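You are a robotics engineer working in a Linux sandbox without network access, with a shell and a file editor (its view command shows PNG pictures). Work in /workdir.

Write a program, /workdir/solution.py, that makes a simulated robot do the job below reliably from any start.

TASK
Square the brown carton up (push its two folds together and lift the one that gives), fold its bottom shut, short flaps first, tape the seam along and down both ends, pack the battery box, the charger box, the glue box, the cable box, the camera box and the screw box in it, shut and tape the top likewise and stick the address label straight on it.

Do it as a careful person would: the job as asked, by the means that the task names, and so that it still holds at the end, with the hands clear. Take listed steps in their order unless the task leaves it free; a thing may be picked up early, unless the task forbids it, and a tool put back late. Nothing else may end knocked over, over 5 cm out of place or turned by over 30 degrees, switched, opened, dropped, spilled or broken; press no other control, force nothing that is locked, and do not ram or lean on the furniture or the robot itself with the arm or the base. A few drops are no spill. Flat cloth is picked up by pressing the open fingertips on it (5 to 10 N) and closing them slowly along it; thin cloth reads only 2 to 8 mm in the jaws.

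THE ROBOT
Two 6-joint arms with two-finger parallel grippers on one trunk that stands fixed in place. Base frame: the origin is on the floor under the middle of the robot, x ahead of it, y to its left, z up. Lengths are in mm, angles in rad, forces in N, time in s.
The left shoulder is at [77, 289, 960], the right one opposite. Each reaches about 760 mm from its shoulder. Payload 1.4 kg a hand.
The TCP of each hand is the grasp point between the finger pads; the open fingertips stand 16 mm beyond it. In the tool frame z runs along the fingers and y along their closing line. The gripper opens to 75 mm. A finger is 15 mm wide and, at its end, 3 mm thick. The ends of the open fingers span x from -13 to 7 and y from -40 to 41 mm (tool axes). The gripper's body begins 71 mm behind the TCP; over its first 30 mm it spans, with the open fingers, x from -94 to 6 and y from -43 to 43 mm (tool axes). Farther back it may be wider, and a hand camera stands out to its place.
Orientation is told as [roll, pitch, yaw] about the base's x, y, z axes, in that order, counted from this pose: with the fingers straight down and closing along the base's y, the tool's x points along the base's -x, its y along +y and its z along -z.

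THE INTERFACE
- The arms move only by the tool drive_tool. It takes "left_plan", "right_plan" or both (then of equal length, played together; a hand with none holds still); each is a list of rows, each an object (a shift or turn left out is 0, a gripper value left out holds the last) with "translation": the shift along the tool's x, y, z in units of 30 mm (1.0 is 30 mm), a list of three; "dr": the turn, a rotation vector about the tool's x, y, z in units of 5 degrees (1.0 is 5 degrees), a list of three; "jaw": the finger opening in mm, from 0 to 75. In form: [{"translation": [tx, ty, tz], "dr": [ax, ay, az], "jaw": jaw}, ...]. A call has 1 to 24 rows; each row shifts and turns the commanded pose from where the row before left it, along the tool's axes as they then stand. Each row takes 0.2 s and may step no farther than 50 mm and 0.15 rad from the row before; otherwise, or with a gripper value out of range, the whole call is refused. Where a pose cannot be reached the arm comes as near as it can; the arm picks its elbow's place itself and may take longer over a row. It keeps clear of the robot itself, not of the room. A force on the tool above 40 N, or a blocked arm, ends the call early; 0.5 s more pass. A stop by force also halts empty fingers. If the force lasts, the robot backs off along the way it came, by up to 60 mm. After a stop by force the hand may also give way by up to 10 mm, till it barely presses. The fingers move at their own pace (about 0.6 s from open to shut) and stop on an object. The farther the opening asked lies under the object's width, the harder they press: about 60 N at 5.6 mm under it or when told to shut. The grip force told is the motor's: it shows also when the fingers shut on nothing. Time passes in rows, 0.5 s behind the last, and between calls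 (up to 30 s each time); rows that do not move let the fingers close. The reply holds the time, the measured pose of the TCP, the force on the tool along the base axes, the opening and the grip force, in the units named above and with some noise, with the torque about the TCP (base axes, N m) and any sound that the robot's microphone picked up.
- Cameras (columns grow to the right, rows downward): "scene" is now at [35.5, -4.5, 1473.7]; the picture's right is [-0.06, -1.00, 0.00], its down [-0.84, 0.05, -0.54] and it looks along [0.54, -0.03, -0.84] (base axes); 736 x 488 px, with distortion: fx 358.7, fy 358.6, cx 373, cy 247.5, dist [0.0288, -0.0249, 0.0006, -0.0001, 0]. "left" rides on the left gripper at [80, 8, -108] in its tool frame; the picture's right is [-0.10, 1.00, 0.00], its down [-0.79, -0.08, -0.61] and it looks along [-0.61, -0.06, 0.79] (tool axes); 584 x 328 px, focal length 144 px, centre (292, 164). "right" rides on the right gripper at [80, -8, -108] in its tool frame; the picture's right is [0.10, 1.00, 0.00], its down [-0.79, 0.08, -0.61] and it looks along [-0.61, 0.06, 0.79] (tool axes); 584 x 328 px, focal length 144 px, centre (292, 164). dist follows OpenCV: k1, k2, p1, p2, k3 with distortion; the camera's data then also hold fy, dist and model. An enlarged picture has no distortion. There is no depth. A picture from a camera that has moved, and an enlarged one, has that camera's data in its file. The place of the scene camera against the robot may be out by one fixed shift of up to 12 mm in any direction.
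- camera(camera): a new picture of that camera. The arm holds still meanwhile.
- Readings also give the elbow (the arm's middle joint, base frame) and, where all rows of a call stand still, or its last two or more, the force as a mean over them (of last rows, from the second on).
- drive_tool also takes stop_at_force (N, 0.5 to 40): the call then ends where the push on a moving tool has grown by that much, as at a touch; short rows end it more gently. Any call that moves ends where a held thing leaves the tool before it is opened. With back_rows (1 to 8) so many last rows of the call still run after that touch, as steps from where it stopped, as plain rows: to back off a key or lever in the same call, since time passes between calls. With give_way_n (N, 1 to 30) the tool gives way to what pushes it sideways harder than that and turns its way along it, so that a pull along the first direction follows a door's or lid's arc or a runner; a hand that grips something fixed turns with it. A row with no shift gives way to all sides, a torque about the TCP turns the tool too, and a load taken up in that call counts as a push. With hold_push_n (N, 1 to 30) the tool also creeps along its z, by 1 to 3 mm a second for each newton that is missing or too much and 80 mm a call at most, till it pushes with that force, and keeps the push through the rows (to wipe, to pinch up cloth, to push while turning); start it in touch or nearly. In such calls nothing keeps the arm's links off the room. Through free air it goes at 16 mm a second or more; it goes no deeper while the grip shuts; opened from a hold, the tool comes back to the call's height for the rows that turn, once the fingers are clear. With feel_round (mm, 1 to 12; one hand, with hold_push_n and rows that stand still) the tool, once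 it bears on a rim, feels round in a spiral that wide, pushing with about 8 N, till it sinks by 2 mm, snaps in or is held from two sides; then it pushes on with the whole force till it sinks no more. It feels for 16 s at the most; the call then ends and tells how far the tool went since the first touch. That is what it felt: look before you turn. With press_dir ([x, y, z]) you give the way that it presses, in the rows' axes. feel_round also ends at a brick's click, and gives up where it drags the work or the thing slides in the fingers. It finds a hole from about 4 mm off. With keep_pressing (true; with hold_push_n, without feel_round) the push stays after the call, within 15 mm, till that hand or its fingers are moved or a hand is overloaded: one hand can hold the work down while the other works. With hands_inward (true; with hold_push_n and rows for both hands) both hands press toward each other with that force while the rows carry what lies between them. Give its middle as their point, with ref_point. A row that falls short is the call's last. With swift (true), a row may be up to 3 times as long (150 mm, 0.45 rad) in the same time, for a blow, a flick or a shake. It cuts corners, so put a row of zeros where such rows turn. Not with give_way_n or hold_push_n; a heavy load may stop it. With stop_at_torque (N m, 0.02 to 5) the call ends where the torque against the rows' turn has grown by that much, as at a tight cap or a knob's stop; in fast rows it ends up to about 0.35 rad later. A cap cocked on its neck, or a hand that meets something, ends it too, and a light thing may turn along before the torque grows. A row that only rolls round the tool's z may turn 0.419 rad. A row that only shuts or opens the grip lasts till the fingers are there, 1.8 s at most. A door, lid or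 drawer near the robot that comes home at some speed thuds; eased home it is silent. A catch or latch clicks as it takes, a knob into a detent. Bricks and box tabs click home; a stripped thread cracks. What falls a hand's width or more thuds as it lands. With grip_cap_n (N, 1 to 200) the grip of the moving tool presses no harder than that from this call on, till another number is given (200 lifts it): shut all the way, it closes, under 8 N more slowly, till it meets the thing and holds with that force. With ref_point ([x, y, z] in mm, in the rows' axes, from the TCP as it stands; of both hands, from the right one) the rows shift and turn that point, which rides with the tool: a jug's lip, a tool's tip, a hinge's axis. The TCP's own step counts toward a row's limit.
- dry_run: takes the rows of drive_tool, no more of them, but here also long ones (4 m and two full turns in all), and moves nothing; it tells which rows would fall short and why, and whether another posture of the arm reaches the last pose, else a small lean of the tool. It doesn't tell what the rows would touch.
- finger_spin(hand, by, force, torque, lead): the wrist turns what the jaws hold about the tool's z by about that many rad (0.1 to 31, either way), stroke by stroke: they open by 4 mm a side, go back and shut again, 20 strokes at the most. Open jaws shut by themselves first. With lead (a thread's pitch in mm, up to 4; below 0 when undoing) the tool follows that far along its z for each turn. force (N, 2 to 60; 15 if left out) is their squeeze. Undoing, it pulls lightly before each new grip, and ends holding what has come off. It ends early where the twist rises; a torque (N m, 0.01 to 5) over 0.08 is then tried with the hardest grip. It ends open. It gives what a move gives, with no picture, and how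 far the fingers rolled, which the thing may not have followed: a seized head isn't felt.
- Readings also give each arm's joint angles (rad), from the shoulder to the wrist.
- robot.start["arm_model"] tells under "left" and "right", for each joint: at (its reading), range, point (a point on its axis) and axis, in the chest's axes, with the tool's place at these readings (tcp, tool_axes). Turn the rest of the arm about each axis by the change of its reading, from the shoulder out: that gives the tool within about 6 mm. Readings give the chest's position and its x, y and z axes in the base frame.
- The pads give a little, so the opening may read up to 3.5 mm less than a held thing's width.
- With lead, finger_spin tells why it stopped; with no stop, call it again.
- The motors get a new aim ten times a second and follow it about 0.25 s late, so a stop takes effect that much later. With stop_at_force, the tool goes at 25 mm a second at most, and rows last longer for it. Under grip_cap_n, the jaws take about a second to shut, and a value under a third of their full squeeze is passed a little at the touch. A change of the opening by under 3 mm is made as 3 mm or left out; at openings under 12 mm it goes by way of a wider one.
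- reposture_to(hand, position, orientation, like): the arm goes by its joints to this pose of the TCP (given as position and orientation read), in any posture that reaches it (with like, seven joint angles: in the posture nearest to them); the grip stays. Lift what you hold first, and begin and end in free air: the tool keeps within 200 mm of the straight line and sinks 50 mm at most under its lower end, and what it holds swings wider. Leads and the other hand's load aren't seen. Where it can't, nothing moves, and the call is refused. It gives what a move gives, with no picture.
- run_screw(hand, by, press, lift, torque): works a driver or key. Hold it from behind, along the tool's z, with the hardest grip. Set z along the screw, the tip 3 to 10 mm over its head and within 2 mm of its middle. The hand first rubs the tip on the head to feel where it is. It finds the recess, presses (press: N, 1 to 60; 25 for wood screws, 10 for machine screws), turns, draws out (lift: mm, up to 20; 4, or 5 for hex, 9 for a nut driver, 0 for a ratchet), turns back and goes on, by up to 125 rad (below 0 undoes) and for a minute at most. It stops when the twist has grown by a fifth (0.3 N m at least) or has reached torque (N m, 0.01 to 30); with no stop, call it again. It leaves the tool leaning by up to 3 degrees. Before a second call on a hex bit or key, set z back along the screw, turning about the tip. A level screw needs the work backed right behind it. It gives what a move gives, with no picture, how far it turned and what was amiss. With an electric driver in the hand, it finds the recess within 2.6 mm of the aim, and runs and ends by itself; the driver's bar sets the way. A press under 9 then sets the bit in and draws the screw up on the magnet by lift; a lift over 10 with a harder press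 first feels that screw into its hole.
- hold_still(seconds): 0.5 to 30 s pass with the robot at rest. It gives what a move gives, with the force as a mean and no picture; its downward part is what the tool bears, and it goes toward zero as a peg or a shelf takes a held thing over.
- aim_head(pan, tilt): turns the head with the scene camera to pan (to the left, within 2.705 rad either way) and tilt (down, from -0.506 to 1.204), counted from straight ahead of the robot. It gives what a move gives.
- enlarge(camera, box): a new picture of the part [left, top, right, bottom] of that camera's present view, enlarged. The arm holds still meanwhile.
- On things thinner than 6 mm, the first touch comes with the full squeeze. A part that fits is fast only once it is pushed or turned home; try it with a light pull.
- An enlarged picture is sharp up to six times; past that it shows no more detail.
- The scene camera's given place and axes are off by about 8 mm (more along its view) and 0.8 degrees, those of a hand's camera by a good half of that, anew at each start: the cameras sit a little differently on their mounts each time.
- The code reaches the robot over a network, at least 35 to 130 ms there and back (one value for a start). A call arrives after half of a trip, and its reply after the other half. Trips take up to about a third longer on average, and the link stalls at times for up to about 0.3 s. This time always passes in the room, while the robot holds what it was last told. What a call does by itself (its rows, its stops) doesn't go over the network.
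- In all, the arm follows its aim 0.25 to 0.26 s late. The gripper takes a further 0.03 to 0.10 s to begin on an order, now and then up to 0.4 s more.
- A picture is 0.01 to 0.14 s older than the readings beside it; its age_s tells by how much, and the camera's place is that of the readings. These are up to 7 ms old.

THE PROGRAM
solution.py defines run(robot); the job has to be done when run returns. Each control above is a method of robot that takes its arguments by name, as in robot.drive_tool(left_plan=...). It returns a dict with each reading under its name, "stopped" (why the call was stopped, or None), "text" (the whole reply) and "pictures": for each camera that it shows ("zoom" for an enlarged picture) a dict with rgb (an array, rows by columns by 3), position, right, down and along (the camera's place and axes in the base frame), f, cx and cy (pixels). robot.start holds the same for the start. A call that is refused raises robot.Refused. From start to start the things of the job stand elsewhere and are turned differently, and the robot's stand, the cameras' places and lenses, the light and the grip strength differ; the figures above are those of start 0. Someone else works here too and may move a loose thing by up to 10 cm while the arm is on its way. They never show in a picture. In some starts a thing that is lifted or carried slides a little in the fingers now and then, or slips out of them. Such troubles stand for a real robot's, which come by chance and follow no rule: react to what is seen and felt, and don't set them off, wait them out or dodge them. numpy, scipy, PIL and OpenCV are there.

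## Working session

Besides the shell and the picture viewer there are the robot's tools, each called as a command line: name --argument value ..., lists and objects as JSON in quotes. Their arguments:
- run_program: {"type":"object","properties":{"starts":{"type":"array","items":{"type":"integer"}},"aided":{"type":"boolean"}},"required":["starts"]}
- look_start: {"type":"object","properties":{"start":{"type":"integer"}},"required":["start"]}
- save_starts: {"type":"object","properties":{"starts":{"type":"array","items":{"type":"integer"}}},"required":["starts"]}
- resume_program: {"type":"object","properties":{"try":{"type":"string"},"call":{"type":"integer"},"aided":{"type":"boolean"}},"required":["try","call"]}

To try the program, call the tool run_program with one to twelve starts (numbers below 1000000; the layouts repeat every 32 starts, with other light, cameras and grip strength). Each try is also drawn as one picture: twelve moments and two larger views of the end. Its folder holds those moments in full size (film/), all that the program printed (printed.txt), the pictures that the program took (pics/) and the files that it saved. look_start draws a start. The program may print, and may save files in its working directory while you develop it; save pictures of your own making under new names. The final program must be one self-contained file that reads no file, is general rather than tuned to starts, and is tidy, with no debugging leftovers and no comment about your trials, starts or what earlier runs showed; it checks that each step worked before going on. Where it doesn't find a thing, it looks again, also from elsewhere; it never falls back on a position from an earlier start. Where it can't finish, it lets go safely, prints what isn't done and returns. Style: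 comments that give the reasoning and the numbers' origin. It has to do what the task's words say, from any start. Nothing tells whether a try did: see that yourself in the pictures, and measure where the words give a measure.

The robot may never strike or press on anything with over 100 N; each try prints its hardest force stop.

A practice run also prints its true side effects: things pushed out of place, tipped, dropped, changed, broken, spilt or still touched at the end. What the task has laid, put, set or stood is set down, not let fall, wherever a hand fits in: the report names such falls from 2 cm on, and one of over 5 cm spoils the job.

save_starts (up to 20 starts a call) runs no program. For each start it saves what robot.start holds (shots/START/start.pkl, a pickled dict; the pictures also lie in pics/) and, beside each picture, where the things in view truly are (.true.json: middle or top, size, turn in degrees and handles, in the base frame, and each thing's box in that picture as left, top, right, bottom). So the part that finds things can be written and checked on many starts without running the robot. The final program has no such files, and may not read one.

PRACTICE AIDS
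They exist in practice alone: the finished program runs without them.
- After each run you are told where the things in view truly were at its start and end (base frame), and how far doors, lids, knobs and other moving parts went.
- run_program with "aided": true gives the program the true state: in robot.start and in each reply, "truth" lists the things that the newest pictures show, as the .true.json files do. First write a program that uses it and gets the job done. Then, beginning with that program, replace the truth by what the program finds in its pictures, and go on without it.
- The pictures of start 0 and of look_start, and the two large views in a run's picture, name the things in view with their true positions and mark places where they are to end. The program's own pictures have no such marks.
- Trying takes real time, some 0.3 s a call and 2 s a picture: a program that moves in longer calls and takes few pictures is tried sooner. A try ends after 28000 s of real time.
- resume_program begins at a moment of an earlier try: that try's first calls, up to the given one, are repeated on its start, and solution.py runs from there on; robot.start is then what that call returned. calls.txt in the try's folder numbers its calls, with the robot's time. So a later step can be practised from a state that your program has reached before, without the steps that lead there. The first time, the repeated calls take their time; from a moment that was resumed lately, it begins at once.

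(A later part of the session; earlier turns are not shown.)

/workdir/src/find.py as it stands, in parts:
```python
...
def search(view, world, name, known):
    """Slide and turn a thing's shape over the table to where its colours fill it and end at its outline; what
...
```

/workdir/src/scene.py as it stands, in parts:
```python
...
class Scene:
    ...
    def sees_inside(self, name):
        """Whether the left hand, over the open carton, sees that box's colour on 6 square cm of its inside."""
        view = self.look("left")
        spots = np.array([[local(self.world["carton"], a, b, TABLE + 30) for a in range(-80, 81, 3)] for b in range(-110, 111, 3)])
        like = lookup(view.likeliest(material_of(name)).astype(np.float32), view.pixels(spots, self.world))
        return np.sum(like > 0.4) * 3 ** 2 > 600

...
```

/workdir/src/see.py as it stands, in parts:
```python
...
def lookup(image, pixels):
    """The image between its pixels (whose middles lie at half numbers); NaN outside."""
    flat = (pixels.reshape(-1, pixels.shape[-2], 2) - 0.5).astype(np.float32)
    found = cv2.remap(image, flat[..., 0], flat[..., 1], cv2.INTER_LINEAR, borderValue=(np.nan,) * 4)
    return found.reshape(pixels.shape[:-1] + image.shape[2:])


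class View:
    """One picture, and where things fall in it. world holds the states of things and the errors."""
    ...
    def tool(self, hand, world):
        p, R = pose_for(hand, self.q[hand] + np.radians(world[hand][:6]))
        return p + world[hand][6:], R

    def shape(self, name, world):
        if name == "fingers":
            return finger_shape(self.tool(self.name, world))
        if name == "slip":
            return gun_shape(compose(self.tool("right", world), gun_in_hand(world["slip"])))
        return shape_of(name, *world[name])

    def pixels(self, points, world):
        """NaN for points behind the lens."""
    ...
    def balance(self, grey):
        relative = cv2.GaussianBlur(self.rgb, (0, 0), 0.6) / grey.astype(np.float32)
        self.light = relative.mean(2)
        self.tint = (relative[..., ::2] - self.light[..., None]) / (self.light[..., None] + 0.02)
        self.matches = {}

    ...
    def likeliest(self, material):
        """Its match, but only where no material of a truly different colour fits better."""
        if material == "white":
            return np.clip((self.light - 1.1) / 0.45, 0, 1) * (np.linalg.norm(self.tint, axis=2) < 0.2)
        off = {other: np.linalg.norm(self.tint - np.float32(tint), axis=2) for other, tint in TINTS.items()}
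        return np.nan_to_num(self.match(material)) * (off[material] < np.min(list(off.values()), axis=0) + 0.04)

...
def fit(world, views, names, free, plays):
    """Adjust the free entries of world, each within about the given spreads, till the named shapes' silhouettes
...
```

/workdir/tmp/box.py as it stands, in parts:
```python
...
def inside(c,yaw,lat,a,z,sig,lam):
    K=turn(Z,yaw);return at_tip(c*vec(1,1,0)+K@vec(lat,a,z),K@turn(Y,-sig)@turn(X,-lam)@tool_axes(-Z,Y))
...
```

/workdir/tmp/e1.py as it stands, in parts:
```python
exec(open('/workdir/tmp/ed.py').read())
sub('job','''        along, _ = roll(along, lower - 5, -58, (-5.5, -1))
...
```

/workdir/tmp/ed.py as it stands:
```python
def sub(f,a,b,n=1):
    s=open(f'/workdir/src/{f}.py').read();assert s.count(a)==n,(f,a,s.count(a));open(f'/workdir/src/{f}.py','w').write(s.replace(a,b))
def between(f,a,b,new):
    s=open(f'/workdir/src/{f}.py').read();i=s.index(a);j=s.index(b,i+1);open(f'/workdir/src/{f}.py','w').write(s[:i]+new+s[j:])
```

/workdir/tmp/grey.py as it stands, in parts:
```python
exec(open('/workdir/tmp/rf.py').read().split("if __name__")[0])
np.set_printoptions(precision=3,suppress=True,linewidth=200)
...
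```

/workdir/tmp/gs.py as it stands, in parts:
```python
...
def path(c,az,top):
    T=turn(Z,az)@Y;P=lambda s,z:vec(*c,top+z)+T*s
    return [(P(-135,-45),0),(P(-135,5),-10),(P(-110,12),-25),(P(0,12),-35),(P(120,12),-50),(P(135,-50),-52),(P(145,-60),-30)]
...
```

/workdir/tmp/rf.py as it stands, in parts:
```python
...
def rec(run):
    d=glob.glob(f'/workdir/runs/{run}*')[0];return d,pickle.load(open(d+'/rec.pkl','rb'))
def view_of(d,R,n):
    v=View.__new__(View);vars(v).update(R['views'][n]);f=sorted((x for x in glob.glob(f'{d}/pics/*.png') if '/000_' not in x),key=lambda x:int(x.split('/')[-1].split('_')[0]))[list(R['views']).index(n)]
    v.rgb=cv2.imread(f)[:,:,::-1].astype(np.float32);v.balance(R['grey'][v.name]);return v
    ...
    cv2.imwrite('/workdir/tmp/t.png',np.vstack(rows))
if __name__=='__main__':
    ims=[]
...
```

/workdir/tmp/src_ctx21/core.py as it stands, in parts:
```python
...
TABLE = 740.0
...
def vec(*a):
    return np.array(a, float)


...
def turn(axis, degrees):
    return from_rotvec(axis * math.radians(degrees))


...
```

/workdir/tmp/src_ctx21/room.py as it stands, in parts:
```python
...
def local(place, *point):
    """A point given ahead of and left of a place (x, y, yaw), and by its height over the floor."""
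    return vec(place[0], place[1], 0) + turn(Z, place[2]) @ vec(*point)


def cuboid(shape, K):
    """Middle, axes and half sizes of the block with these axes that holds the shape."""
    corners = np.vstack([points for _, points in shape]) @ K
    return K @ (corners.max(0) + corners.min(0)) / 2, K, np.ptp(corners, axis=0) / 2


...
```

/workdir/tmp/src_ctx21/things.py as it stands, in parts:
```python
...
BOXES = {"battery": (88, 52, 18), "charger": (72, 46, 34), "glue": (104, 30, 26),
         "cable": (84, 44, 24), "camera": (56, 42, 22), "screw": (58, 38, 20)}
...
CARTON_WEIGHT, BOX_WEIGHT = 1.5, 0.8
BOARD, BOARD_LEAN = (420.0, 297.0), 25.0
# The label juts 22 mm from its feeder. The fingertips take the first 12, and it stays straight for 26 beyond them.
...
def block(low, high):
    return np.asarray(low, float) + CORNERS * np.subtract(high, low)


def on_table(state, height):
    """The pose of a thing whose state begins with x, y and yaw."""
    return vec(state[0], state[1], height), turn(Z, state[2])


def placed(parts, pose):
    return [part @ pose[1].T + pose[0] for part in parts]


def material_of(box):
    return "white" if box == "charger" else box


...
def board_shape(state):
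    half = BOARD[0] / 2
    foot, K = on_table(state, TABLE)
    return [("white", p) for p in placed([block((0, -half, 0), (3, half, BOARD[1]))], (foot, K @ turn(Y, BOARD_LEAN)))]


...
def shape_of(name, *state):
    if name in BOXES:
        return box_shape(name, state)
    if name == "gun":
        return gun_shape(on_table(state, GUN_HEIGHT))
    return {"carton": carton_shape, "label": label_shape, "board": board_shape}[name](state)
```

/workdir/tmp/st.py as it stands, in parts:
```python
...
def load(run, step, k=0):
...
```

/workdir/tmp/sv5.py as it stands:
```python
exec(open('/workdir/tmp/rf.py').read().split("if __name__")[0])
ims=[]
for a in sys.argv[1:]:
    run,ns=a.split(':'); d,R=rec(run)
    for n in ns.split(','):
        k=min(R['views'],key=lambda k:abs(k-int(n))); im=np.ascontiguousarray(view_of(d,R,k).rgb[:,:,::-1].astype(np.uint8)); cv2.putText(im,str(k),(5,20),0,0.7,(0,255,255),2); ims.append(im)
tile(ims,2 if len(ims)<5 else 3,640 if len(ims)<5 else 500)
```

```bash
cd /workdir && sed -n 55,232p src/job.py; sed -n 678,748p src/job.py; sed -n 818,897p src/job.py
```

```text
        self.world["carton"] = before

    # ---- taking and putting

    def holds(self, hand):
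        """Whether the hand still has its load; a lost one is forgotten."""
        if hand in self.held and self.held[hand][0] != "label" and self.arms.width(hand) < 10:
            print(f"the {self.held[hand][0]} has slipped out")
            self.forget(hand)
        return hand in self.held

    def forget(self, hand):
        arm = self.arms.arm[hand]
        arm.load, arm.point, arm.carried = (0.0, np.zeros(3)), TIP, EMPTY
        self.held.pop(hand, None)

    def note_grip(self, hand, name, grasp):
        arm, held = self.arms.arm[hand], inverse(grasp)
        self.held[hand] = name, grasp
        self.scene.on_table.discard(name)
        arm.carried = balls_of(name, held)
        if name == "gun":
            arm.load = GUN_WEIGHT, held[0] + held[1] @ GUN_BALANCE

    def best_grasp(self, name, grasps):
        blocks = self.scene.blocks(name)
        return best_of(grasps, lambda grasp: self.plan.grasp_room(name, self.world[name], grasp, blocks))

    def still_there(self, hand, name):
        """Whether the hand sees the thing under it; if not, someone has moved it and it is sought anew."""
        if self.scene.locate_under(hand, name):
            return True
        self.scene.rest(hand)
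        self.scene.find(name)
        return False

    def take(self, name, grasp):
        """Pick a thing up. False if it has been moved, so that the grasp must be chosen anew."""
        arms, scene, hand = self.arms, self.scene, hand_for(name)
        planned, width = compose(frame_of(name, self.world[name]), grasp), width_in(name, grasp)
        jaw = best_of((width + 24, width + 14), lambda jaw: 2 * scene.room(hand, planned, scene.blocks(name), jaw=jaw))[0]
        scene.go(hand, shifted(planned, 55 * Z), jaw=min(jaw, 75))
        if not self.still_there(hand, name):
            return False
        pose = compose(frame_of(name, self.world[name]), grasp)
        if np.any(np.array(apart(pose, planned)) > (12, 8)) or width_in(name, grasp) != width:
            return False
        arms.line(hand, shifted(pose, 28 * Z), step=15)
        arms.settle(hand, tries=3)
        arms.line(hand, pose, step=8)
        arms.settle(hand, within=3, tries=1)
        # The fingers centre the thing between them; any other miss stays in the grasp.
        miss = pose[1].T @ (arms.pose(hand)[0] - pose[0]) * (1, 0, 1)
        arms.grip(hand, 0, grip_cap_n=200 if name == "gun" else 40)
        if not 10 < arms.grip(hand, 0) < width + 8:
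            arms.grip(hand, min(jaw, 75))
            arms.shift(hand, 55 * Z, step=15)
            self.plan.missed.append(pose)
            raise Failed(f"the fingers did not close on the {name}")
        self.note_grip(hand, name, squared(shifted(grasp, grasp[1] @ miss)))
        self.world[name] = self.world[name] + skew_of(grasp) * Z
        arms.shift(hand, 55 * Z, step=12)
        return self.holds(hand)

    def let_go(self, hand, opening):
        if not self.holds(hand):
            raise Failed("the load was lost on the way")
        self.forget(hand)
        self.arms.grip(hand, min(self.arms.width(hand) + opening, 75), grip_cap_n=200)

    def put(self, hand, place):
        """The hand aims 2 mm too low, so that the load stands before the fingers open."""
        arms, scene, (name, grasp) = self.arms, self.scene, self.held[hand]
        pose = compose(frame_of(name, place), grasp)
        scene.go(hand, shifted(pose, 55 * Z))
        arms.line(hand, shifted(pose, 14 * Z), step=12)
        arms.settle(hand, within=2.5, tries=2)
        arms.line(hand, shifted(pose, -2 * Z), step=4)
        too_high = max(-arms.lag(hand)[2], 0)
        if name in BOXES and too_high > 15 and place is not self.world[name]:
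            # The box has slid far in the fingers, or another one (18 mm high at least) has come to lie here. It goes
            # back to where it was taken: the hand is in the way of a look, and a load is not carried off the table.
            arms.shift(hand, 60 * Z, step=15)
            self.put(hand, self.world[name])
            scene.rest(hand)
            scene.moved_boxes()
            raise Failed(f"the {name} did not come down at its new place")
        self.let_go(hand, 16)
        self.world[name] = np.array(place[:3])
        scene.on_table.add(name)
        arms.shift(hand, (60 + too_high) * Z, step=15)
        scene.locate_under(hand, name)

    def refind(self, name):
        """Seek a thing that is neither in a hand nor known to be on the table."""
        if name not in self.scene.on_table and not self.holds(hand_for(name)):
            self.scene.rest()
            self.scene.find(name)

    def draw_near(self, name, end, lean):
        """A fingertip presses on the thing, the harder the heavier it is, and takes it along."""
        arms, scene, hand, start = self.arms, self.scene, hand_for(name), self.world[name]
        scene.go(hand, drawing_pose(name, start, lean, 35), jaw=0)
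        if not self.still_there(hand, name) or distance(start, self.world[name]) > 30:
            return
        start = self.world[name]
        arms.line(hand, drawing_pose(name, start, lean, 12), step=12)
        arms.settle(hand, within=2, tries=3)
        arms.line(hand, drawing_pose(name, start, lean), push=-(6 if name == "gun" else 3) * Z, step=4)
        arms.line(hand, drawing_pose(name, end, lean), step=8)
        arms.shift(hand, 35 * Z, push=0 * Z, step=9)
        self.world[name] = vec(*end[:2], start[2])
        self.still_there(hand, name)

    def park(self, name, may_wait=False):
        """Move a box or the gun out of the way of the work, if possible to where it can be taken upright. One that
        may wait is not dragged through a narrow gap, where it could catch and topple."""
        hand = hand_for(name)
        for _ in range(6):
            self.refind(name)
            if self.holds(hand):
                return self.put(hand, self.plan.parking(*self.held[hand])[0])
            grasps, blocks = grasps_for(name), self.scene.obstacles(name)
            marks = [min(self.plan.grasp_room(name, self.world[name], grasp, blocks), 0.6) - 0.3 * (abs(skew_of(grasp)) > 10) for grasp in grasps]
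            if max(marks) < (-0.3 if name == "gun" else 0.35):
                end, lean, mark = self.plan.drawing(name)
                if may_wait and max(*marks, mark - 0.7) < 0:
                    return
                if mark > max(max(marks) + 0.5, -0.5):
                    self.draw_near(name, end, lean)
                    continue
            likely = [grasps[k] for k in np.argsort(np.negative(marks), kind="stable")[:4] if marks[k] > max(max(marks) - 0.25, -0.6)]
            if not likely:
                raise Failed(f"the {name} lies out of reach")
            self.take(name, best_of(likely, lambda grasp: 0.4 + self.plan.parking(name, squared(grasp))[1])[0])
        raise Failed(f"the {name} could not be picked up")

    def fetch(self, name):
        """Take a box or the gun with the upright grasp that its use needs."""
        for _ in range(5):
            self.refind(name)
            if self.holds(hand_for(name)):
                return
            grasp, mark = self.best_grasp(name, grasps_for(name, upright=True))
            if mark < 0.1:
                self.park(name)
            else:
                self.take(name, grasp)
        raise Failed(f"the {name} could not be picked up")

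    # ---- getting ready

    def look_round(self):
        self.arms.start_afresh()
        self.scene.survey()
        self.plan, self.gun_home = Plan(self.scene), self.world["gun"].copy()

    def make_room(self):
        """Things in the way go first, the leftmost before the others; then the boxes that cannot be taken upright."""
        for name, _ in list(self.held.values()):
            self.park(name)
        for limit, names in ((0, ("gun", *BOXES)), (0.6, BOXES)):
            for name in sorted(names, key=lambda name: -self.world[name][1]):
                self.refind(name)
                if self.plan.out_of_the_way(name, self.world[name]) < limit:
                    self.park(name, may_wait=limit > 0)

    def keep_room(self):
        """Someone may have moved a box back into the way, and the gun may have slipped out there."""
        lost = ["gun"] * ("gun" not in self.scene.on_table)
        self.scene.rest()
        self.refind("gun")
        for name in lost + self.scene.moved_boxes():
            if self.plan.out_of_the_way(name, self.world[name]) < 0:
                self.park(name)
        self.scene.rest()

    def see_lying(self):
    # ---- packing

    def over_carton(self):
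        """The left hand's pose above the open top."""
        return best_of((entry_pose(self.carton, lean) for lean in (12, 18, 24, 30)), lambda pose: self.scene.room("left", pose, []))[0]

    @contextlib.contextmanager
    def in_carton(self, pose):
        """The left hand goes from over the carton to 10 mm above this pose, and afterwards out again."""
        arms, entry = self.arms, self.arms.goal("left")
        self.confirm_carton()
        arms.settle("left", within=3, tries=2)
        arms.line("left", shifted(pose, 38 * Z), step=15)
        arms.line("left", shifted(pose, 10 * Z), step=10)
        yield
        arms.line("left", blend(pose, entry, 0.2), step=8)
        arms.line("left", entry, step=20)

    def pack(self, name):
        arms, scene = self.arms, self.scene
        if name in self.packed:
            return
        self.check_carton()
        if name not in scene.on_table and not self.holds("left"):
            # It has slipped out of the fingers, maybe over the carton.
            scene.go("left", self.over_carton())
            if scene.sees_inside(name):
                return self.packed.add(name)
        if self.holds("left") and distance(self.carton, self.plan.packing) > 14:
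            self.park(name)
        self.move_to(self.plan.packing)
        self.fetch(name)
        grasp = self.held["left"][1]
        scene.go("left", self.over_carton())
        if not self.holds("left"):
            raise Failed("the load was lost on the way")
        with self.in_carton(packing_pose(self.carton, name, grasp)):
            arms.shift("left", -12 * Z, step=4)
            self.let_go("left", 13)
            self.packed.add(name)
        if not scene.sees_inside(name):
            scene.rest()
            if scene.seek(name):
                self.packed.remove(name)
                raise Failed("the box lies on the table")
        elif LANES[name][1]:
            self.centre_in_carton(name, grasp)

    def centre_in_carton(self, name, grasp):
        """A box that lies on others must keep clear of the short flaps; else it is taken again and slid to the middle."""
        arms, scene = self.arms, self.scene
        for _ in range(2):
            self.check_carton()
            place = self.world[name] = berth(self.carton, name)
            # The near flap hides about half of it.
            scene.locate(name, [scene.look_closer("carton")], (6, 15, 3), play=15, least=0.3)
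            off = turn(Z, self.carton[2]) @ Y
            off *= off[:2] @ (self.world[name] - place)[:2]
            if np.linalg.norm(off) < leeway(name, place[3]):
                return
            scene.go("left", self.over_carton(), jaw=BOXES[name][1] + 14)
            with self.in_carton(shifted(packing_pose(self.carton, name, grasp), off)):
                arms.settle("left", within=2, tries=2)
                arms.shift("left", -10 * Z, step=4)
                arms.grip("left", 0, grip_cap_n=40)
                arms.line("left", shifted(arms.pose("left"), 2 * Z - off), step=3)
                arms.settle("left", tries=3)
                arms.grip("left", BOXES[name][1] + 13, grip_cap_n=200)

    # ---- label

            raise Failed("the label is not on the carton")

    def return_gun(self):
        for _ in range(4):
            self.refind("gun")
            if self.holds("right") and self.plan.grasp_room("gun", self.gun_home, self.held["right"][1], self.scene.blocks("gun")) > -0.8:
                self.put("right", self.gun_home)
            self.lay_gun_down()
            # Well within the 50 mm and 30 degrees that are allowed.
            if np.linalg.norm((self.world["gun"] - self.gun_home)[:2]) < 25 and abs(wrap(self.world["gun"][2] - self.gun_home[2])) < 15:
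                return
            blocks = self.scene.blocks("gun")
            grasp, mark = best_of(grasps_for("gun"), lambda grasp: min(self.plan.grasp_room("gun", self.world["gun"], grasp, blocks),
                                                                      self.plan.grasp_room("gun", self.gun_home, squared(grasp), blocks)))
            if mark < -0.3:
                self.park("gun")
            else:
                self.take("gun", grasp)
        raise Failed("the tape gun could not be put back")

    # ---- the whole

    def free_hands(self):
        """Whatever is still held is laid down."""
        if self.holds("left") and self.held["left"][0] in BOXES:
            self.park(self.held["left"][0])
        self.scene.rest()

    def steps(self):
        def closing(end):
            return [(f"fold the {end} flaps", self.fold_flaps), (f"tape the {end}", self.tape)]

        return [("look round", self.look_round), ("make room", self.make_room), ("square the carton up", self.square_up),
                ("turn its bottom up", lambda: self.tip_till(1)), *closing("bottom"), ("stand it upright", lambda: self.tip_till(3)),
                *((f"pack the {name} box", functools.partial(self.pack, name)) for name in BOXES),
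                *closing("top"), ("stick the label on", self.stick_label)]

    def back_off(self):
        """Stop pushing, then draw the hands back along their fingers and up; out of the carton straight up."""
        arms = self.arms
        arms.play(both(lambda hand: [arms.pose(hand)] * 3), push=both(lambda hand: 0 * Z))
        for hand in HANDS:
            if not self.holds(hand):
                self.forget(hand)
            p, R = arms.goal(hand)
            if hand == "left" and self.tipped == 3 and p[2] < TOP[3] + 60 and gap(np.array([(*p, 0)]), [self.scene.block_of("carton")]) < -15 \
                    and self.carton[self.flaps(short=True)].max() < 45:
                arms.line(hand, self.over_carton(), step=12)
                continue
            options = [(p - back * R[:, 2] + up * Z, R) for back, up in ((35, 35), (0, 45), (40, 0), (0, 0))]
            if self.held.get(hand, "-")[0] == "gun" and abs(R[2, 2]) < 0.5:
                # The roller comes off an end wall first.
                outward = turn(Z, self.carton[2]) @ Y
                outward *= np.sign(outward @ (arms.spot(hand) - local(self.carton, 0, 0, 0)))
                options = [(p + out * outward + up * Z, R) for out, up in ((25, 70), (0, 70), (0, 0))]
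            arms.line(hand, best_of(options, lambda pose: 1 + self.scene.room(hand, pose, []))[0], step=12)

    def attempt(self, name, step):
        """Each step begins by looking, so after a mishap it can simply be begun again."""
        for _ in range(6):
            try:
                step()
                return True
            except (Failed, self.robot.Refused) as trouble:
                print(f"{name}: {trouble}")
            try:
                self.back_off()
            except (Failed, self.robot.Refused) as trouble:
                print(f"backing off: {trouble}")
        return False


def run(robot):
    job = Job(robot)
    steps = job.steps()
    while steps and job.attempt(*steps[0]):
        del steps[0]
    tidying = [("put the tape gun back", job.return_gun)] * (job.gun_home is not None) + [("clear the hands", job.free_hands)]
    steps += [step for step in tidying if not job.attempt(*step)]
    print("Not done: " + "; ".join(name for name, _ in steps) if steps else "The parcel is packed, taped and labelled.")
```

```bash
cd /workdir && cat > tmp/inside.py <<'EOF'
exec(open('/workdir/tmp/rf.py').read().split("if __name__")[0])
import os
out=[]
for d in sorted(glob.glob('/workdir/runs/1[12]*_start*')):
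    if not os.path.exists(d+'/rec.pkl') or int(d.split('/')[-1][:3])<112: continue
    R=pickle.load(open(d+'/rec.pkl','rb'))
    st=[(n,name) for n,name,_ in R['states']]
    files=sorted((x for x in glob.glob(f'{d}/pics/*.png') if '/000_' not in x),key=lambda x:int(x.split('/')[-1].split('_')[0]))
    if len(files)<len(R['views']): continue
    for k,(n0,name) in enumerate(st):
        if not name.startswith('pack'): continue
        n1=st[k+1][0] if k+1<len(st) else 1e9
        for n,vv in R['views'].items():
            if n0<n<=n1 and vv['name']=='left':
                w=[f for f in R['fits'] if f[0]<n and f[3]==['carton']][-1][7]
                v=View.__new__(View);vars(v).update(vv)
                p=v.tool('left',w)[0]
                if np.linalg.norm(p[:2]-w['carton'][:2])<110 and p[2]>900:
                    v.rgb=cv2.imread(files[list(R['views']).index(n)])[:,:,::-1].astype(np.float32);v.balance(R['grey']['left'])
                    spots=np.array([[local(w['carton'],a,b,TABLE+30) for a in range(-80,81,3)] for b in range(-110,111,3)])
                    px=v.pixels(spots,w);box=name.split()[2]
                    like=lookup(v.likeliest(material_of(box)).astype(np.float32),px)
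                    out.append((d.split('/')[-1],n,box,lookup(v.light,px),lookup(v.tint,px),np.sum(like>0.4)*9,lookup(v.rgb,px)))
pickle.dump(out,open('tmp/inside.pkl','wb'))
for box in BOXES:
    a=[o[5] for o in out if o[2]==box];print(box,len(a),np.sort(a)[:12],np.median(a))
EOF
time python3 -W ignore tmp/inside.py
```

```text
battery 54 [   0    0    0 3600 3663 3672 3672 3672 3690 3708 3717 3726] 3838.5
charger 56 [  0   0   0   0   0   0  63 243 297 333 369 387] 1309.5
glue 50 [   0 1107 1458 1665 1719 2088 2151 2178 2196 2250 2394 2412] 2781.0
cable 51 [   0  540 3096 3105 3141 3222 3258 3321 3357 3357 3384 3393] 3465.0
camera 54 [   0    0    0    0    0    0    0 1737 1881 1935 1980 2052] 2389.5
screw 49 [   0    0 2745 2862 2862 2898 2898 2907 2916 2925 2925 2934] 3096.0
real	0m27.860s
user	0m27.239s
sys	0m0.359s
```

```bash
cd /workdir && cat > tmp/inside2.py <<'EOF'
import pickle,numpy as np,cv2
out=pickle.load(open('/workdir/tmp/inside.pkl','rb'))
def area(o,t,l): return int(np.sum((np.linalg.norm(o[4],axis=2)<t)&(o[3]>l))*9)
for t,l in ((0.2,1.28),(0.2,0.9),(0.15,0.8),(0.12,0.7),(0.15,0.6),(0.1,0.6)):
    print(t,l,'pos',sorted(area(o,t,l) for o in out if o[2]=='charger')[:12],'neg',sorted(area(o,t,l) for o in out if o[2]=='battery')[-6:])
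print([(o[0],o[1],o[2]) for o in out if o[5]<600 and o[2]!='charger'])
ims=[cv2.putText(cv2.resize(np.nan_to_num(o[6])[:,:,::-1].astype(np.uint8),None,fx=2.5,fy=2.5),o[0][:3]+o[0][9:],(2,14),0,0.5,(0,255,0)) for o in sorted((o for o in out if o[2]=='charger'),key=lambda o:o[5])[:18]]
cv2.imwrite('/workdir/tmp/t.png',np.vstack([np.hstack(ims[:9]),np.hstack(ims[9:])]))
EOF
python3 -W ignore tmp/inside2.py
```

```text
0.2 1.28 pos [0, 0, 0, 0, 0, 0, 63, 243, 288, 333, 369, 378] neg [27, 27, 27, 45, 72, 5688]
0.2 0.9 pos [423, 639, 693, 702, 747, 1269, 1530, 1728, 1800, 1854, 1854, 1998] neg [630, 639, 693, 819, 882, 14751]
0.15 0.8 pos [855, 1116, 1233, 1296, 1305, 1530, 1890, 2097, 2259, 2268, 2322, 2646] neg [1035, 1080, 1089, 1152, 1377, 14877]
0.12 0.7 pos [1080, 1116, 1170, 1197, 1197, 2358, 2367, 2475, 2889, 2916, 2961, 3069] neg [1026, 1053, 1071, 1152, 1188, 14841]
0.15 0.6 pos [2025, 2124, 2178, 2214, 2223, 2925, 3726, 3807, 3870, 3942, 3951, 4059] neg [2052, 2070, 2106, 2196, 2313, 15039]
0.1 0.6 pos [648, 675, 738, 756, 783, 2403, 2520, 2547, 2592, 2655, 2682, 2763] neg [711, 720, 729, 747, 747, 14859]
[('112_start1035', 403, 'battery'), ('112_start1035', 428, 'battery'), ('120_start1030', 24, 'cable'), ('120_start1030', 67, 'camera'), ('120_start1030', 92, 'screw'), ('122_start1039', 168, 'battery'), ('122_start1039', 225, 'glue'), ('122_start1039', 250, 'cable'), ('122_start1039', 277, 'camera'), ('122_start1039', 302, 'screw'), ('126_start1078', 536, 'camera'), ('126_start1078', 553, 'camera'), ('126_start1078', 570, 'camera'), ('126_start1078', 587, 'camera'), ('126_start1078', 604, 'camera')]
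```

View /workdir/tmp/t.png

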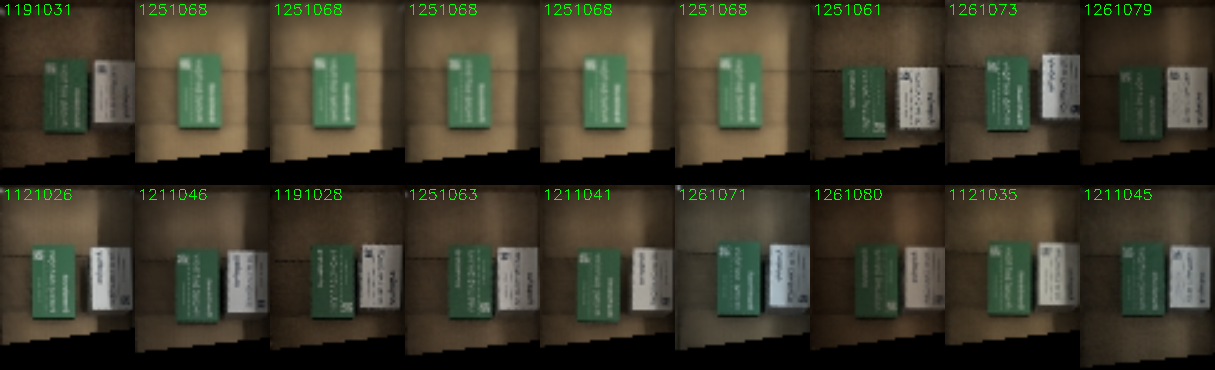

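```bash
cd /workdir && cat > tmp/inside2.py <<'EOF'
import pickle,numpy as np,cv2
out=[o for o in pickle.load(open('/workdir/tmp/inside.pkl','rb')) if o[0][:3] not in('120','122')]
def area(o,t,l):
    return int(np.sum((np.linalg.norm(o[4],axis=2)<t)&(o[3]>l*np.nanmedian(o[3])))*9)
pos=[o for o in out if o[2]=='charger' and '1068' not in o[0]];neg=[o for o in out if o[2]=='battery' or (o[2]=='charger' and '1068' in o[0])]
for t in (0.15,0.2,0.25):
  for l in (1.4,1.6,1.8,2):
    print(t,l,'pos',sorted(area(o,t,l) for o in pos)[:6],'neg',sorted(area(o,t,l) for o in neg)[-6:])
EOF
python3 -W ignore tmp/inside2.py
```

```text
0.15 1.4 pos [1980, 2088, 2538, 2781, 2970, 3402] neg [1125, 1134, 1143, 1314, 1323, 1332]
0.15 1.6 pos [1521, 1629, 1971, 2070, 2088, 2142] neg [693, 693, 702, 702, 783, 819]
0.15 1.8 pos [1152, 1215, 1683, 1710, 1728, 1746] neg [396, 414, 423, 432, 450, 468]
0.15 2 pos [864, 972, 1278, 1386, 1386, 1431] neg [180, 207, 216, 234, 243, 252]
0.2 1.4 pos [2016, 2097, 2547, 2808, 3024, 3429] neg [1179, 1188, 1269, 1323, 1368, 1566]
0.2 1.6 pos [1521, 1647, 1998, 2070, 2088, 2151] neg [693, 693, 702, 702, 783, 819]
0.2 1.8 pos [1152, 1224, 1710, 1710, 1728, 1755] neg [396, 414, 423, 432, 450, 468]
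0.2 2 pos [864, 972, 1287, 1386, 1386, 1431] neg [180, 207, 216, 234, 243, 252]
0.25 1.4 pos [2016, 2097, 2547, 2835, 3033, 3429] neg [1188, 1188, 1323, 1368, 1377, 1566]
0.25 1.6 pos [1521, 1647, 1998, 2070, 2097, 2151] neg [693, 693, 702, 702, 783, 819]
0.25 1.8 pos [1152, 1224, 1710, 1710, 1728, 1755] neg [396, 414, 423, 432, 450, 468]
0.25 2 pos [864, 972, 1287, 1386, 1386, 1431] neg [180, 207, 216, 234, 243, 252]
```

```bash
cd /workdir && grep -n "^\[.*PLAN" runs/126_start1079/log.txt | cut -c1-300; python3 -W ignore tmp/sv5.py 126_start1079:453,454 
```

```text
41:[ 48   82] PLAN [400. -50.   0.] [ 430. -105.   44.] [385. -35.   0.] [ 470. -200.    0.] table [ 240. -941.  860.  389.] board [ 670.5 -295.    16.2]
```

View /workdir/tmp/t.png

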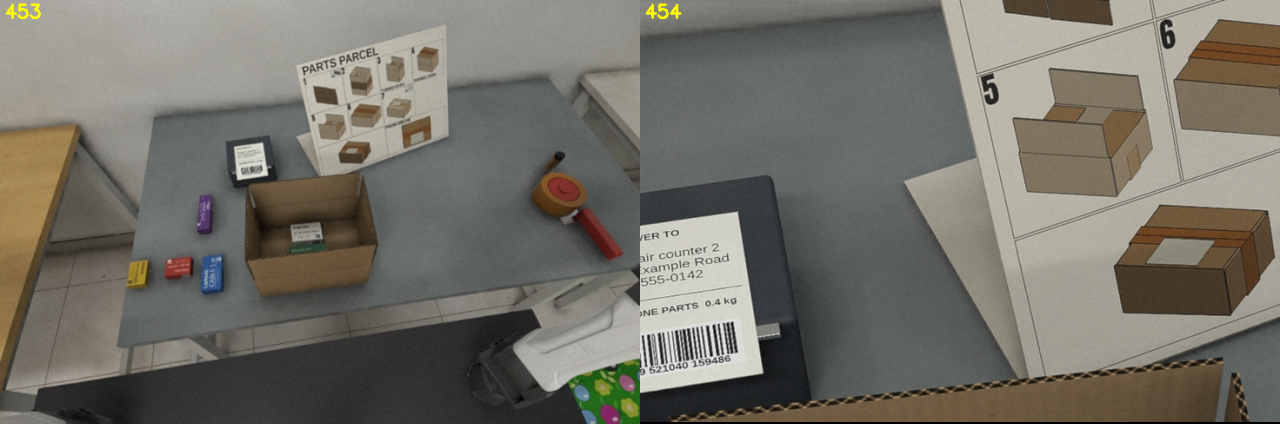

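```bash
cd /workdir && grep -n '"board"' src/*.py | cut -c1-170; cat > tmp/x.py <<'EOF'
exec(open('/workdir/tmp/rf.py').read().split("if __name__")[0])
d,R=rec('126_start1079');v=view_of(d,R,454);w=R['world']
from scipy.optimize import least_squares
s=v.rgb.shape[1]/640
r=least_squares(lambda p:v.pixels(local(w['board'],p[0],p[1],TABLE+2),w)-vec(265,182)*s,[130,210]);print(r.x)
EOF
python3 -W ignore tmp/x.py
```

```text
src/scene.py:92:            place, score = search(self.overview, self.world, name, (self.on_table | {"board"}) - {name})
src/scene.py:153:        world["board"] = find_board(self.overview, world)
src/scene.py:173:        world["table"], world["board"] = find_table(self.overview, world), find_board(self.overview, world)
src/scene.py:182:        middle, K, half = cuboid(shape_of("board", *self.world["board"]), turn(Z, self.world["board"][2]) @ turn(Y, BOARD_LEAN))
src/things.py:108:    return {"carton": carton_shape, "label": label_shape, "board": board_shape}[name](state)
[181.8 211.8]
```

```bash
cd /workdir && cat > tmp/x.py <<'EOF'
exec(open('/workdir/tmp/ed.py').read())
sub('things','''BOARD, BOARD_LEAN = (420.0, 297.0), 25.0''','''# The instruction board's width and height, the depth of the base that it stands on, and its lean.
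BOARD, BOARD_BASE, BOARD_LEAN = (420.0, 297.0), 182.0, 25.0''')
sub('things','''    half = BOARD[0] / 2
    foot, K = on_table(state, TABLE)
    return [("white", p) for p in placed([block((0, -half, 0), (3, half, BOARD[1]))], (foot, K @ turn(Y, BOARD_LEAN)))]''','''    half = BOARD[0] / 2
    face, base = block((0, -half, 0), (3, half, BOARD[1])) @ turn(Y, BOARD_LEAN).T, block((0, -half, 0), (BOARD_BASE, half, 3))
    return [("white", p) for p in placed([face, base], on_table(state, TABLE))]''')
sub('scene','''        middle, K, half = cuboid(shape_of("board", *self.world["board"]), turn(Z, self.world["board"][2]) @ turn(Y, BOARD_LEAN))''',
'''        middle, K, half = cuboid(board_shape(self.world["board"])[:1], turn(Z, self.world["board"][2]) @ turn(Y, BOARD_LEAN))''')
sub('scene','''        like = lookup(view.likeliest(material_of(name)).astype(np.float32), view.pixels(spots, self.world))
        return np.sum(like > 0.4) * 3 ** 2 > 600''','''        pixels = view.pixels(spots, self.world)
        if material_of(name) == "white":
            # In the shade of the walls white may be darker than the table, but it is still twice as bright as the card.
            light = lookup(view.light, pixels)
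            like = (light > 2 * np.nanmedian(light)) & (np.linalg.norm(lookup(view.tint, pixels), axis=2) < 0.2)
        else:
            like = lookup(view.likeliest(name).astype(np.float32), pixels) > 0.4
        return np.sum(like) * 3 ** 2 > 600''')
EOF
python3 tmp/x.py; grep -n "def cuboid" -A8 src/*.py; python3 -W ignore tmp/packstat2.py 2>&1 | tail -15 | cut -c1-200; head -5 tmp/packstat2.py | cut -c1-200; ls tmp/*.py | tr '\n' ' '
```

```text
src/room.py:25:def cuboid(shape, K):
src/room.py-26-    """Middle, axes and half sizes of the block with these axes that holds the shape."""
src/room.py-27-    corners = np.vstack([points for _, points in shape]) @ K
src/room.py-28-    return K @ (corners.max(0) + corners.min(0)) / 2, K, np.ptp(corners, axis=0) / 2
src/room.py-29-
src/room.py-30-
src/room.py-31-def carried_along(balls, pose):
src/room.py-32-    return np.column_stack([balls[:, :3] @ pose[1].T + pose[0], balls[:, 3]])
src/room.py-33-
battery 52 x [-5.  2.  7.] z [-7. -6. -4. -2.  1.] []
charger 51 x [-4.  1.  6.] z [-7. -5. -3.  0.  2.] []
glue 50 x [-8.  0.  6.] z [-25.  -18.1  -6.   -3.   -1. ] [(-1, -13, '1025'), (-7, -25, '1026'), (-5, -19, '1037'), (-3, -10, '1044'), (-5, -21, '1047'), (3, -10, '1043'), (-3, -10, '1049'), (-2, -18,
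cable 51 x [-3.  1.  6.] z [-10.  -6.  -3.  -1.   0.] [(0, -10, '1024')]
camera 49 x [-5.  1.  7.] z [-20.   -5.2  -1.    2.    2. ] [(-1, -20, '1044'), (-5, -19, '1080')]
screw 49 x [-4.  0.  8.] z [-24.   -5.4  -3.   -0.8   1. ] [(-4, -24, '1047'), (8, -10, '1075')]
import glob,re,numpy as np,collections
R=collections.defaultdict(list)
for d in sorted(glob.glob('/workdir/runs/11[29]*')+glob.glob('/workdir/runs/12*')):
    try: L=open(d+'/log.txt').read().split('\n')
    except: continue
tmp/a.py tmp/a1.py tmp/a2.py tmp/a3.py tmp/a4.py tmp/a5.py tmp/a6.py tmp/a7.py tmp/a8.py tmp/a9.py tmp/ancal.py tmp/armgap.py tmp/armgap2.py tmp/armgap3.py tmp/b1.py tmp/b2.py tmp/b3.py tmp/b4.py tmp/b5.py tmp/b6.py tmp/b7.py tmp/b8.py tmp/blk.py tmp/box.py tmp/c1.py tmp/c2.py tmp/c3.py tmp/c4.py tmp/c5.py tmp/c6.py tmp/c7.py tmp/c8.py tmp/c9.py tmp/cal1.py tmp/col.py tmp/creasestat.py tmp/e.py tmp/e1.py tmp/e2.py tmp/e20.py tmp/e21.py tmp/e22.py tmp/e23.py tmp/e24.py tmp/e3.py tmp/e4.py tmp/e5.py tmp/e6.py tmp/e7.py tmp/e8.py tmp/e9.py tmp/e_19a.py tmp/e_19b.py tmp/e_19c.py tmp/e_19d.py tmp/e_bend.py tmp/e_block.py tmp/ed.py tmp/edge.py tmp/f1.py tmp/f2.py tmp/f3.py tmp/f4.py tmp/f5.py tmp/f6.py tmp/f7.py tmp/f8.py tmp/f9.py tmp/fit2.py tmp/fitcal.py tmp/fr.py tmp/fr2.py tmp/fw.py tmp/g1.py tmp/g2.py tmp/g3.py tmp/g4.py tmp/g5.py tmp/g6.py tmp/g7.py tmp/g8.py tmp/g9.py tmp/gm.py tmp/grey.py tmp/grey2.py tmp/grey3.py tmp/gs.py tmp/gs2.py tmp/gunh.py tmp/gunview.py tmp/h2.py tmp/h3.py tmp/ic.py tmp/inhand.py tmp/inside.py tmp/inside2.py tmp/jl.py tmp/k1.py tmp/k2.py tmp/k3.py tmp/k4.py tmp/k5.py tmp/k6.py tmp/k7.py tmp/k8.py tmp/k9.py tmp/kin.py tmp/kin0.py tmp/l1.py tmp/l2.py tmp/l3.py tmp/l4.py tmp/l5.py tmp/labstat.py tmp/lay.py tmp/lg.py tmp/m1.py tmp/m2.py tmp/map.py tmp/mkworlds.py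 tmp/mock.py tmp/mockr.py tmp/mont.py tmp/old.py tmp/p1.py tmp/p2.py tmp/p_old.py tmp/packstat.py tmp/packstat2.py tmp/peer.py tmp/q1.py tmp/q10.py tmp/q11.py tmp/q2.py tmp/q3.py tmp/q4.py tmp/q5.py tmp/q6.py tmp/q7.py tmp/q8.py tmp/q9.py tmp/r1.py tmp/r2.py tmp/rect.py tmp/rf.py tmp/shortstat.py tmp/slips.py tmp/sqstat.py tmp/st.py tmp/stats.py tmp/sv.py tmp/sv2.py tmp/sv3.py tmp/sv4.py tmp/sv5.py tmp/t1.py tmp/t2.py tmp/t5.py tmp/tab.py tmp/tab2.py tmp/tab3.py tmp/tab4.py tmp/tab5.py tmp/tab6.py tmp/tape.py tmp/tapestat.py tmp/tile.py tmp/tip2.py tmp/tipstat.py tmp/top.py tmp/v.py tmp/v1.py tmp/v2.py tmp/v3.py tmp/v4.py tmp/v5.py tmp/v6.py tmp/v7.py tmp/v8.py tmp/v9.py tmp/x.py tmp/x_a.py tmp/x_b.py tmp/x_c.py tmp/x_e.py tmp/x_f.py tmp/x_flap.py tmp/x_g.py tmp/x_h.py tmp/x_l.py tmp/x_p.py tmp/x_probe.py tmp/x_s.py tmp/x_t.py tmp/x_tip.py tmp/x_w.py 
```

```bash
cd /workdir && cat > tmp/firstlook.py <<'EOF'
"""redo the first search of the survey on the recorded overviews; report misses"""
exec(open('/workdir/tmp/rf.py').read().split("if __name__")[0])
import os,copy
seen=set()
for d in sorted(glob.glob('/workdir/runs/1[123]*_start*'),reverse=True):
    run=d.split('/')[-1];lay=int(run.split('start')[1])%32
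    if not os.path.exists(d+'/rec.pkl') or int(run[:3])<112 or lay in seen: continue
    R=pickle.load(open(d+'/rec.pkl','rb'))
    if 'world' not in R: continue
    seen.add(lay);n=list(R['views'])[0];v=view_of(d,R,n);w=copy.deepcopy(R['fits'][0][1]);known={'board'};res=[]
    for name in ("gun","carton","label",*BOXES):
        place,score=search(v,w,name,known);w[name]=np.r_[place,w[name][3:]];fit(w,[v],[name],{name:(25,25,12)},(40,10,4));known.add(name)
        e=np.linalg.norm((w[name]-R['world'][name])[:2])
        if name=='label' or (e>35 and name!='carton') or score<0.4: res.append(f'{name} {score:.2f} {e:.0f}')
    print(run,res,end=' | ')
EOF
time python3 -W ignore tmp/firstlook.py
```

```text
128_start1070 ['label 0.80 15'] | 126_start1100 ['label 0.84 2'] | 126_start1080 ['label 0.84 13'] | 126_start1079 ['label 0.84 2'] | 126_start1078 ['label 0.81 12'] | 126_start1077 ['label 0.83 11'] | 126_start1076 ['label 0.82 14'] | 126_start1075 ['label 0.84 7'] | 126_start1074 ['label 0.83 14'] | 126_start1073 ['label 0.78 17'] | 126_start1072 ['label 0.81 21'] | 126_start1071 ['gun 0.40 41', 'label 0.78 7'] | 125_start1069 ['label 0.83 17'] | 125_start1067 ['label 0.81 26'] | 125_start1066 ['label 0.81 4'] | 125_start1065 ['label 0.75 8'] | 125_start1064 ['label 0.80 12'] | 125_start1063 ['label 0.77 7'] | 125_start1062 ['label 0.75 13'] | 125_start1061 ['label 0.78 18'] | 125_start1060 ['label 0.83 12'] | 123_start1059 ['label 0.77 16'] | 123_start1058 ['label 0.81 3'] | 123_start1057 ['label 0.79 17'] | 123_start1056 ['label 0.82 6'] | 123_start1055 ['label 0.84 20'] | 123_start1054 ['label 0.83 13'] | 123_start1053 ['label 0.82 16'] | 123_start1052 ['label 0.81 11'] | 123_start1051 ['label 0.81 5'] | 123_start1050 ['label 0.81 10'] | 121_start1049 ['label 0.77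 8'] | 
real	1m59.469s
user	1m59.293s
sys	0m0.662s
```

```bash
cd /workdir && cp -r src tmp/src_ctx22 && ./mk.sh src/dbg.py
```

```text
(no output)
```

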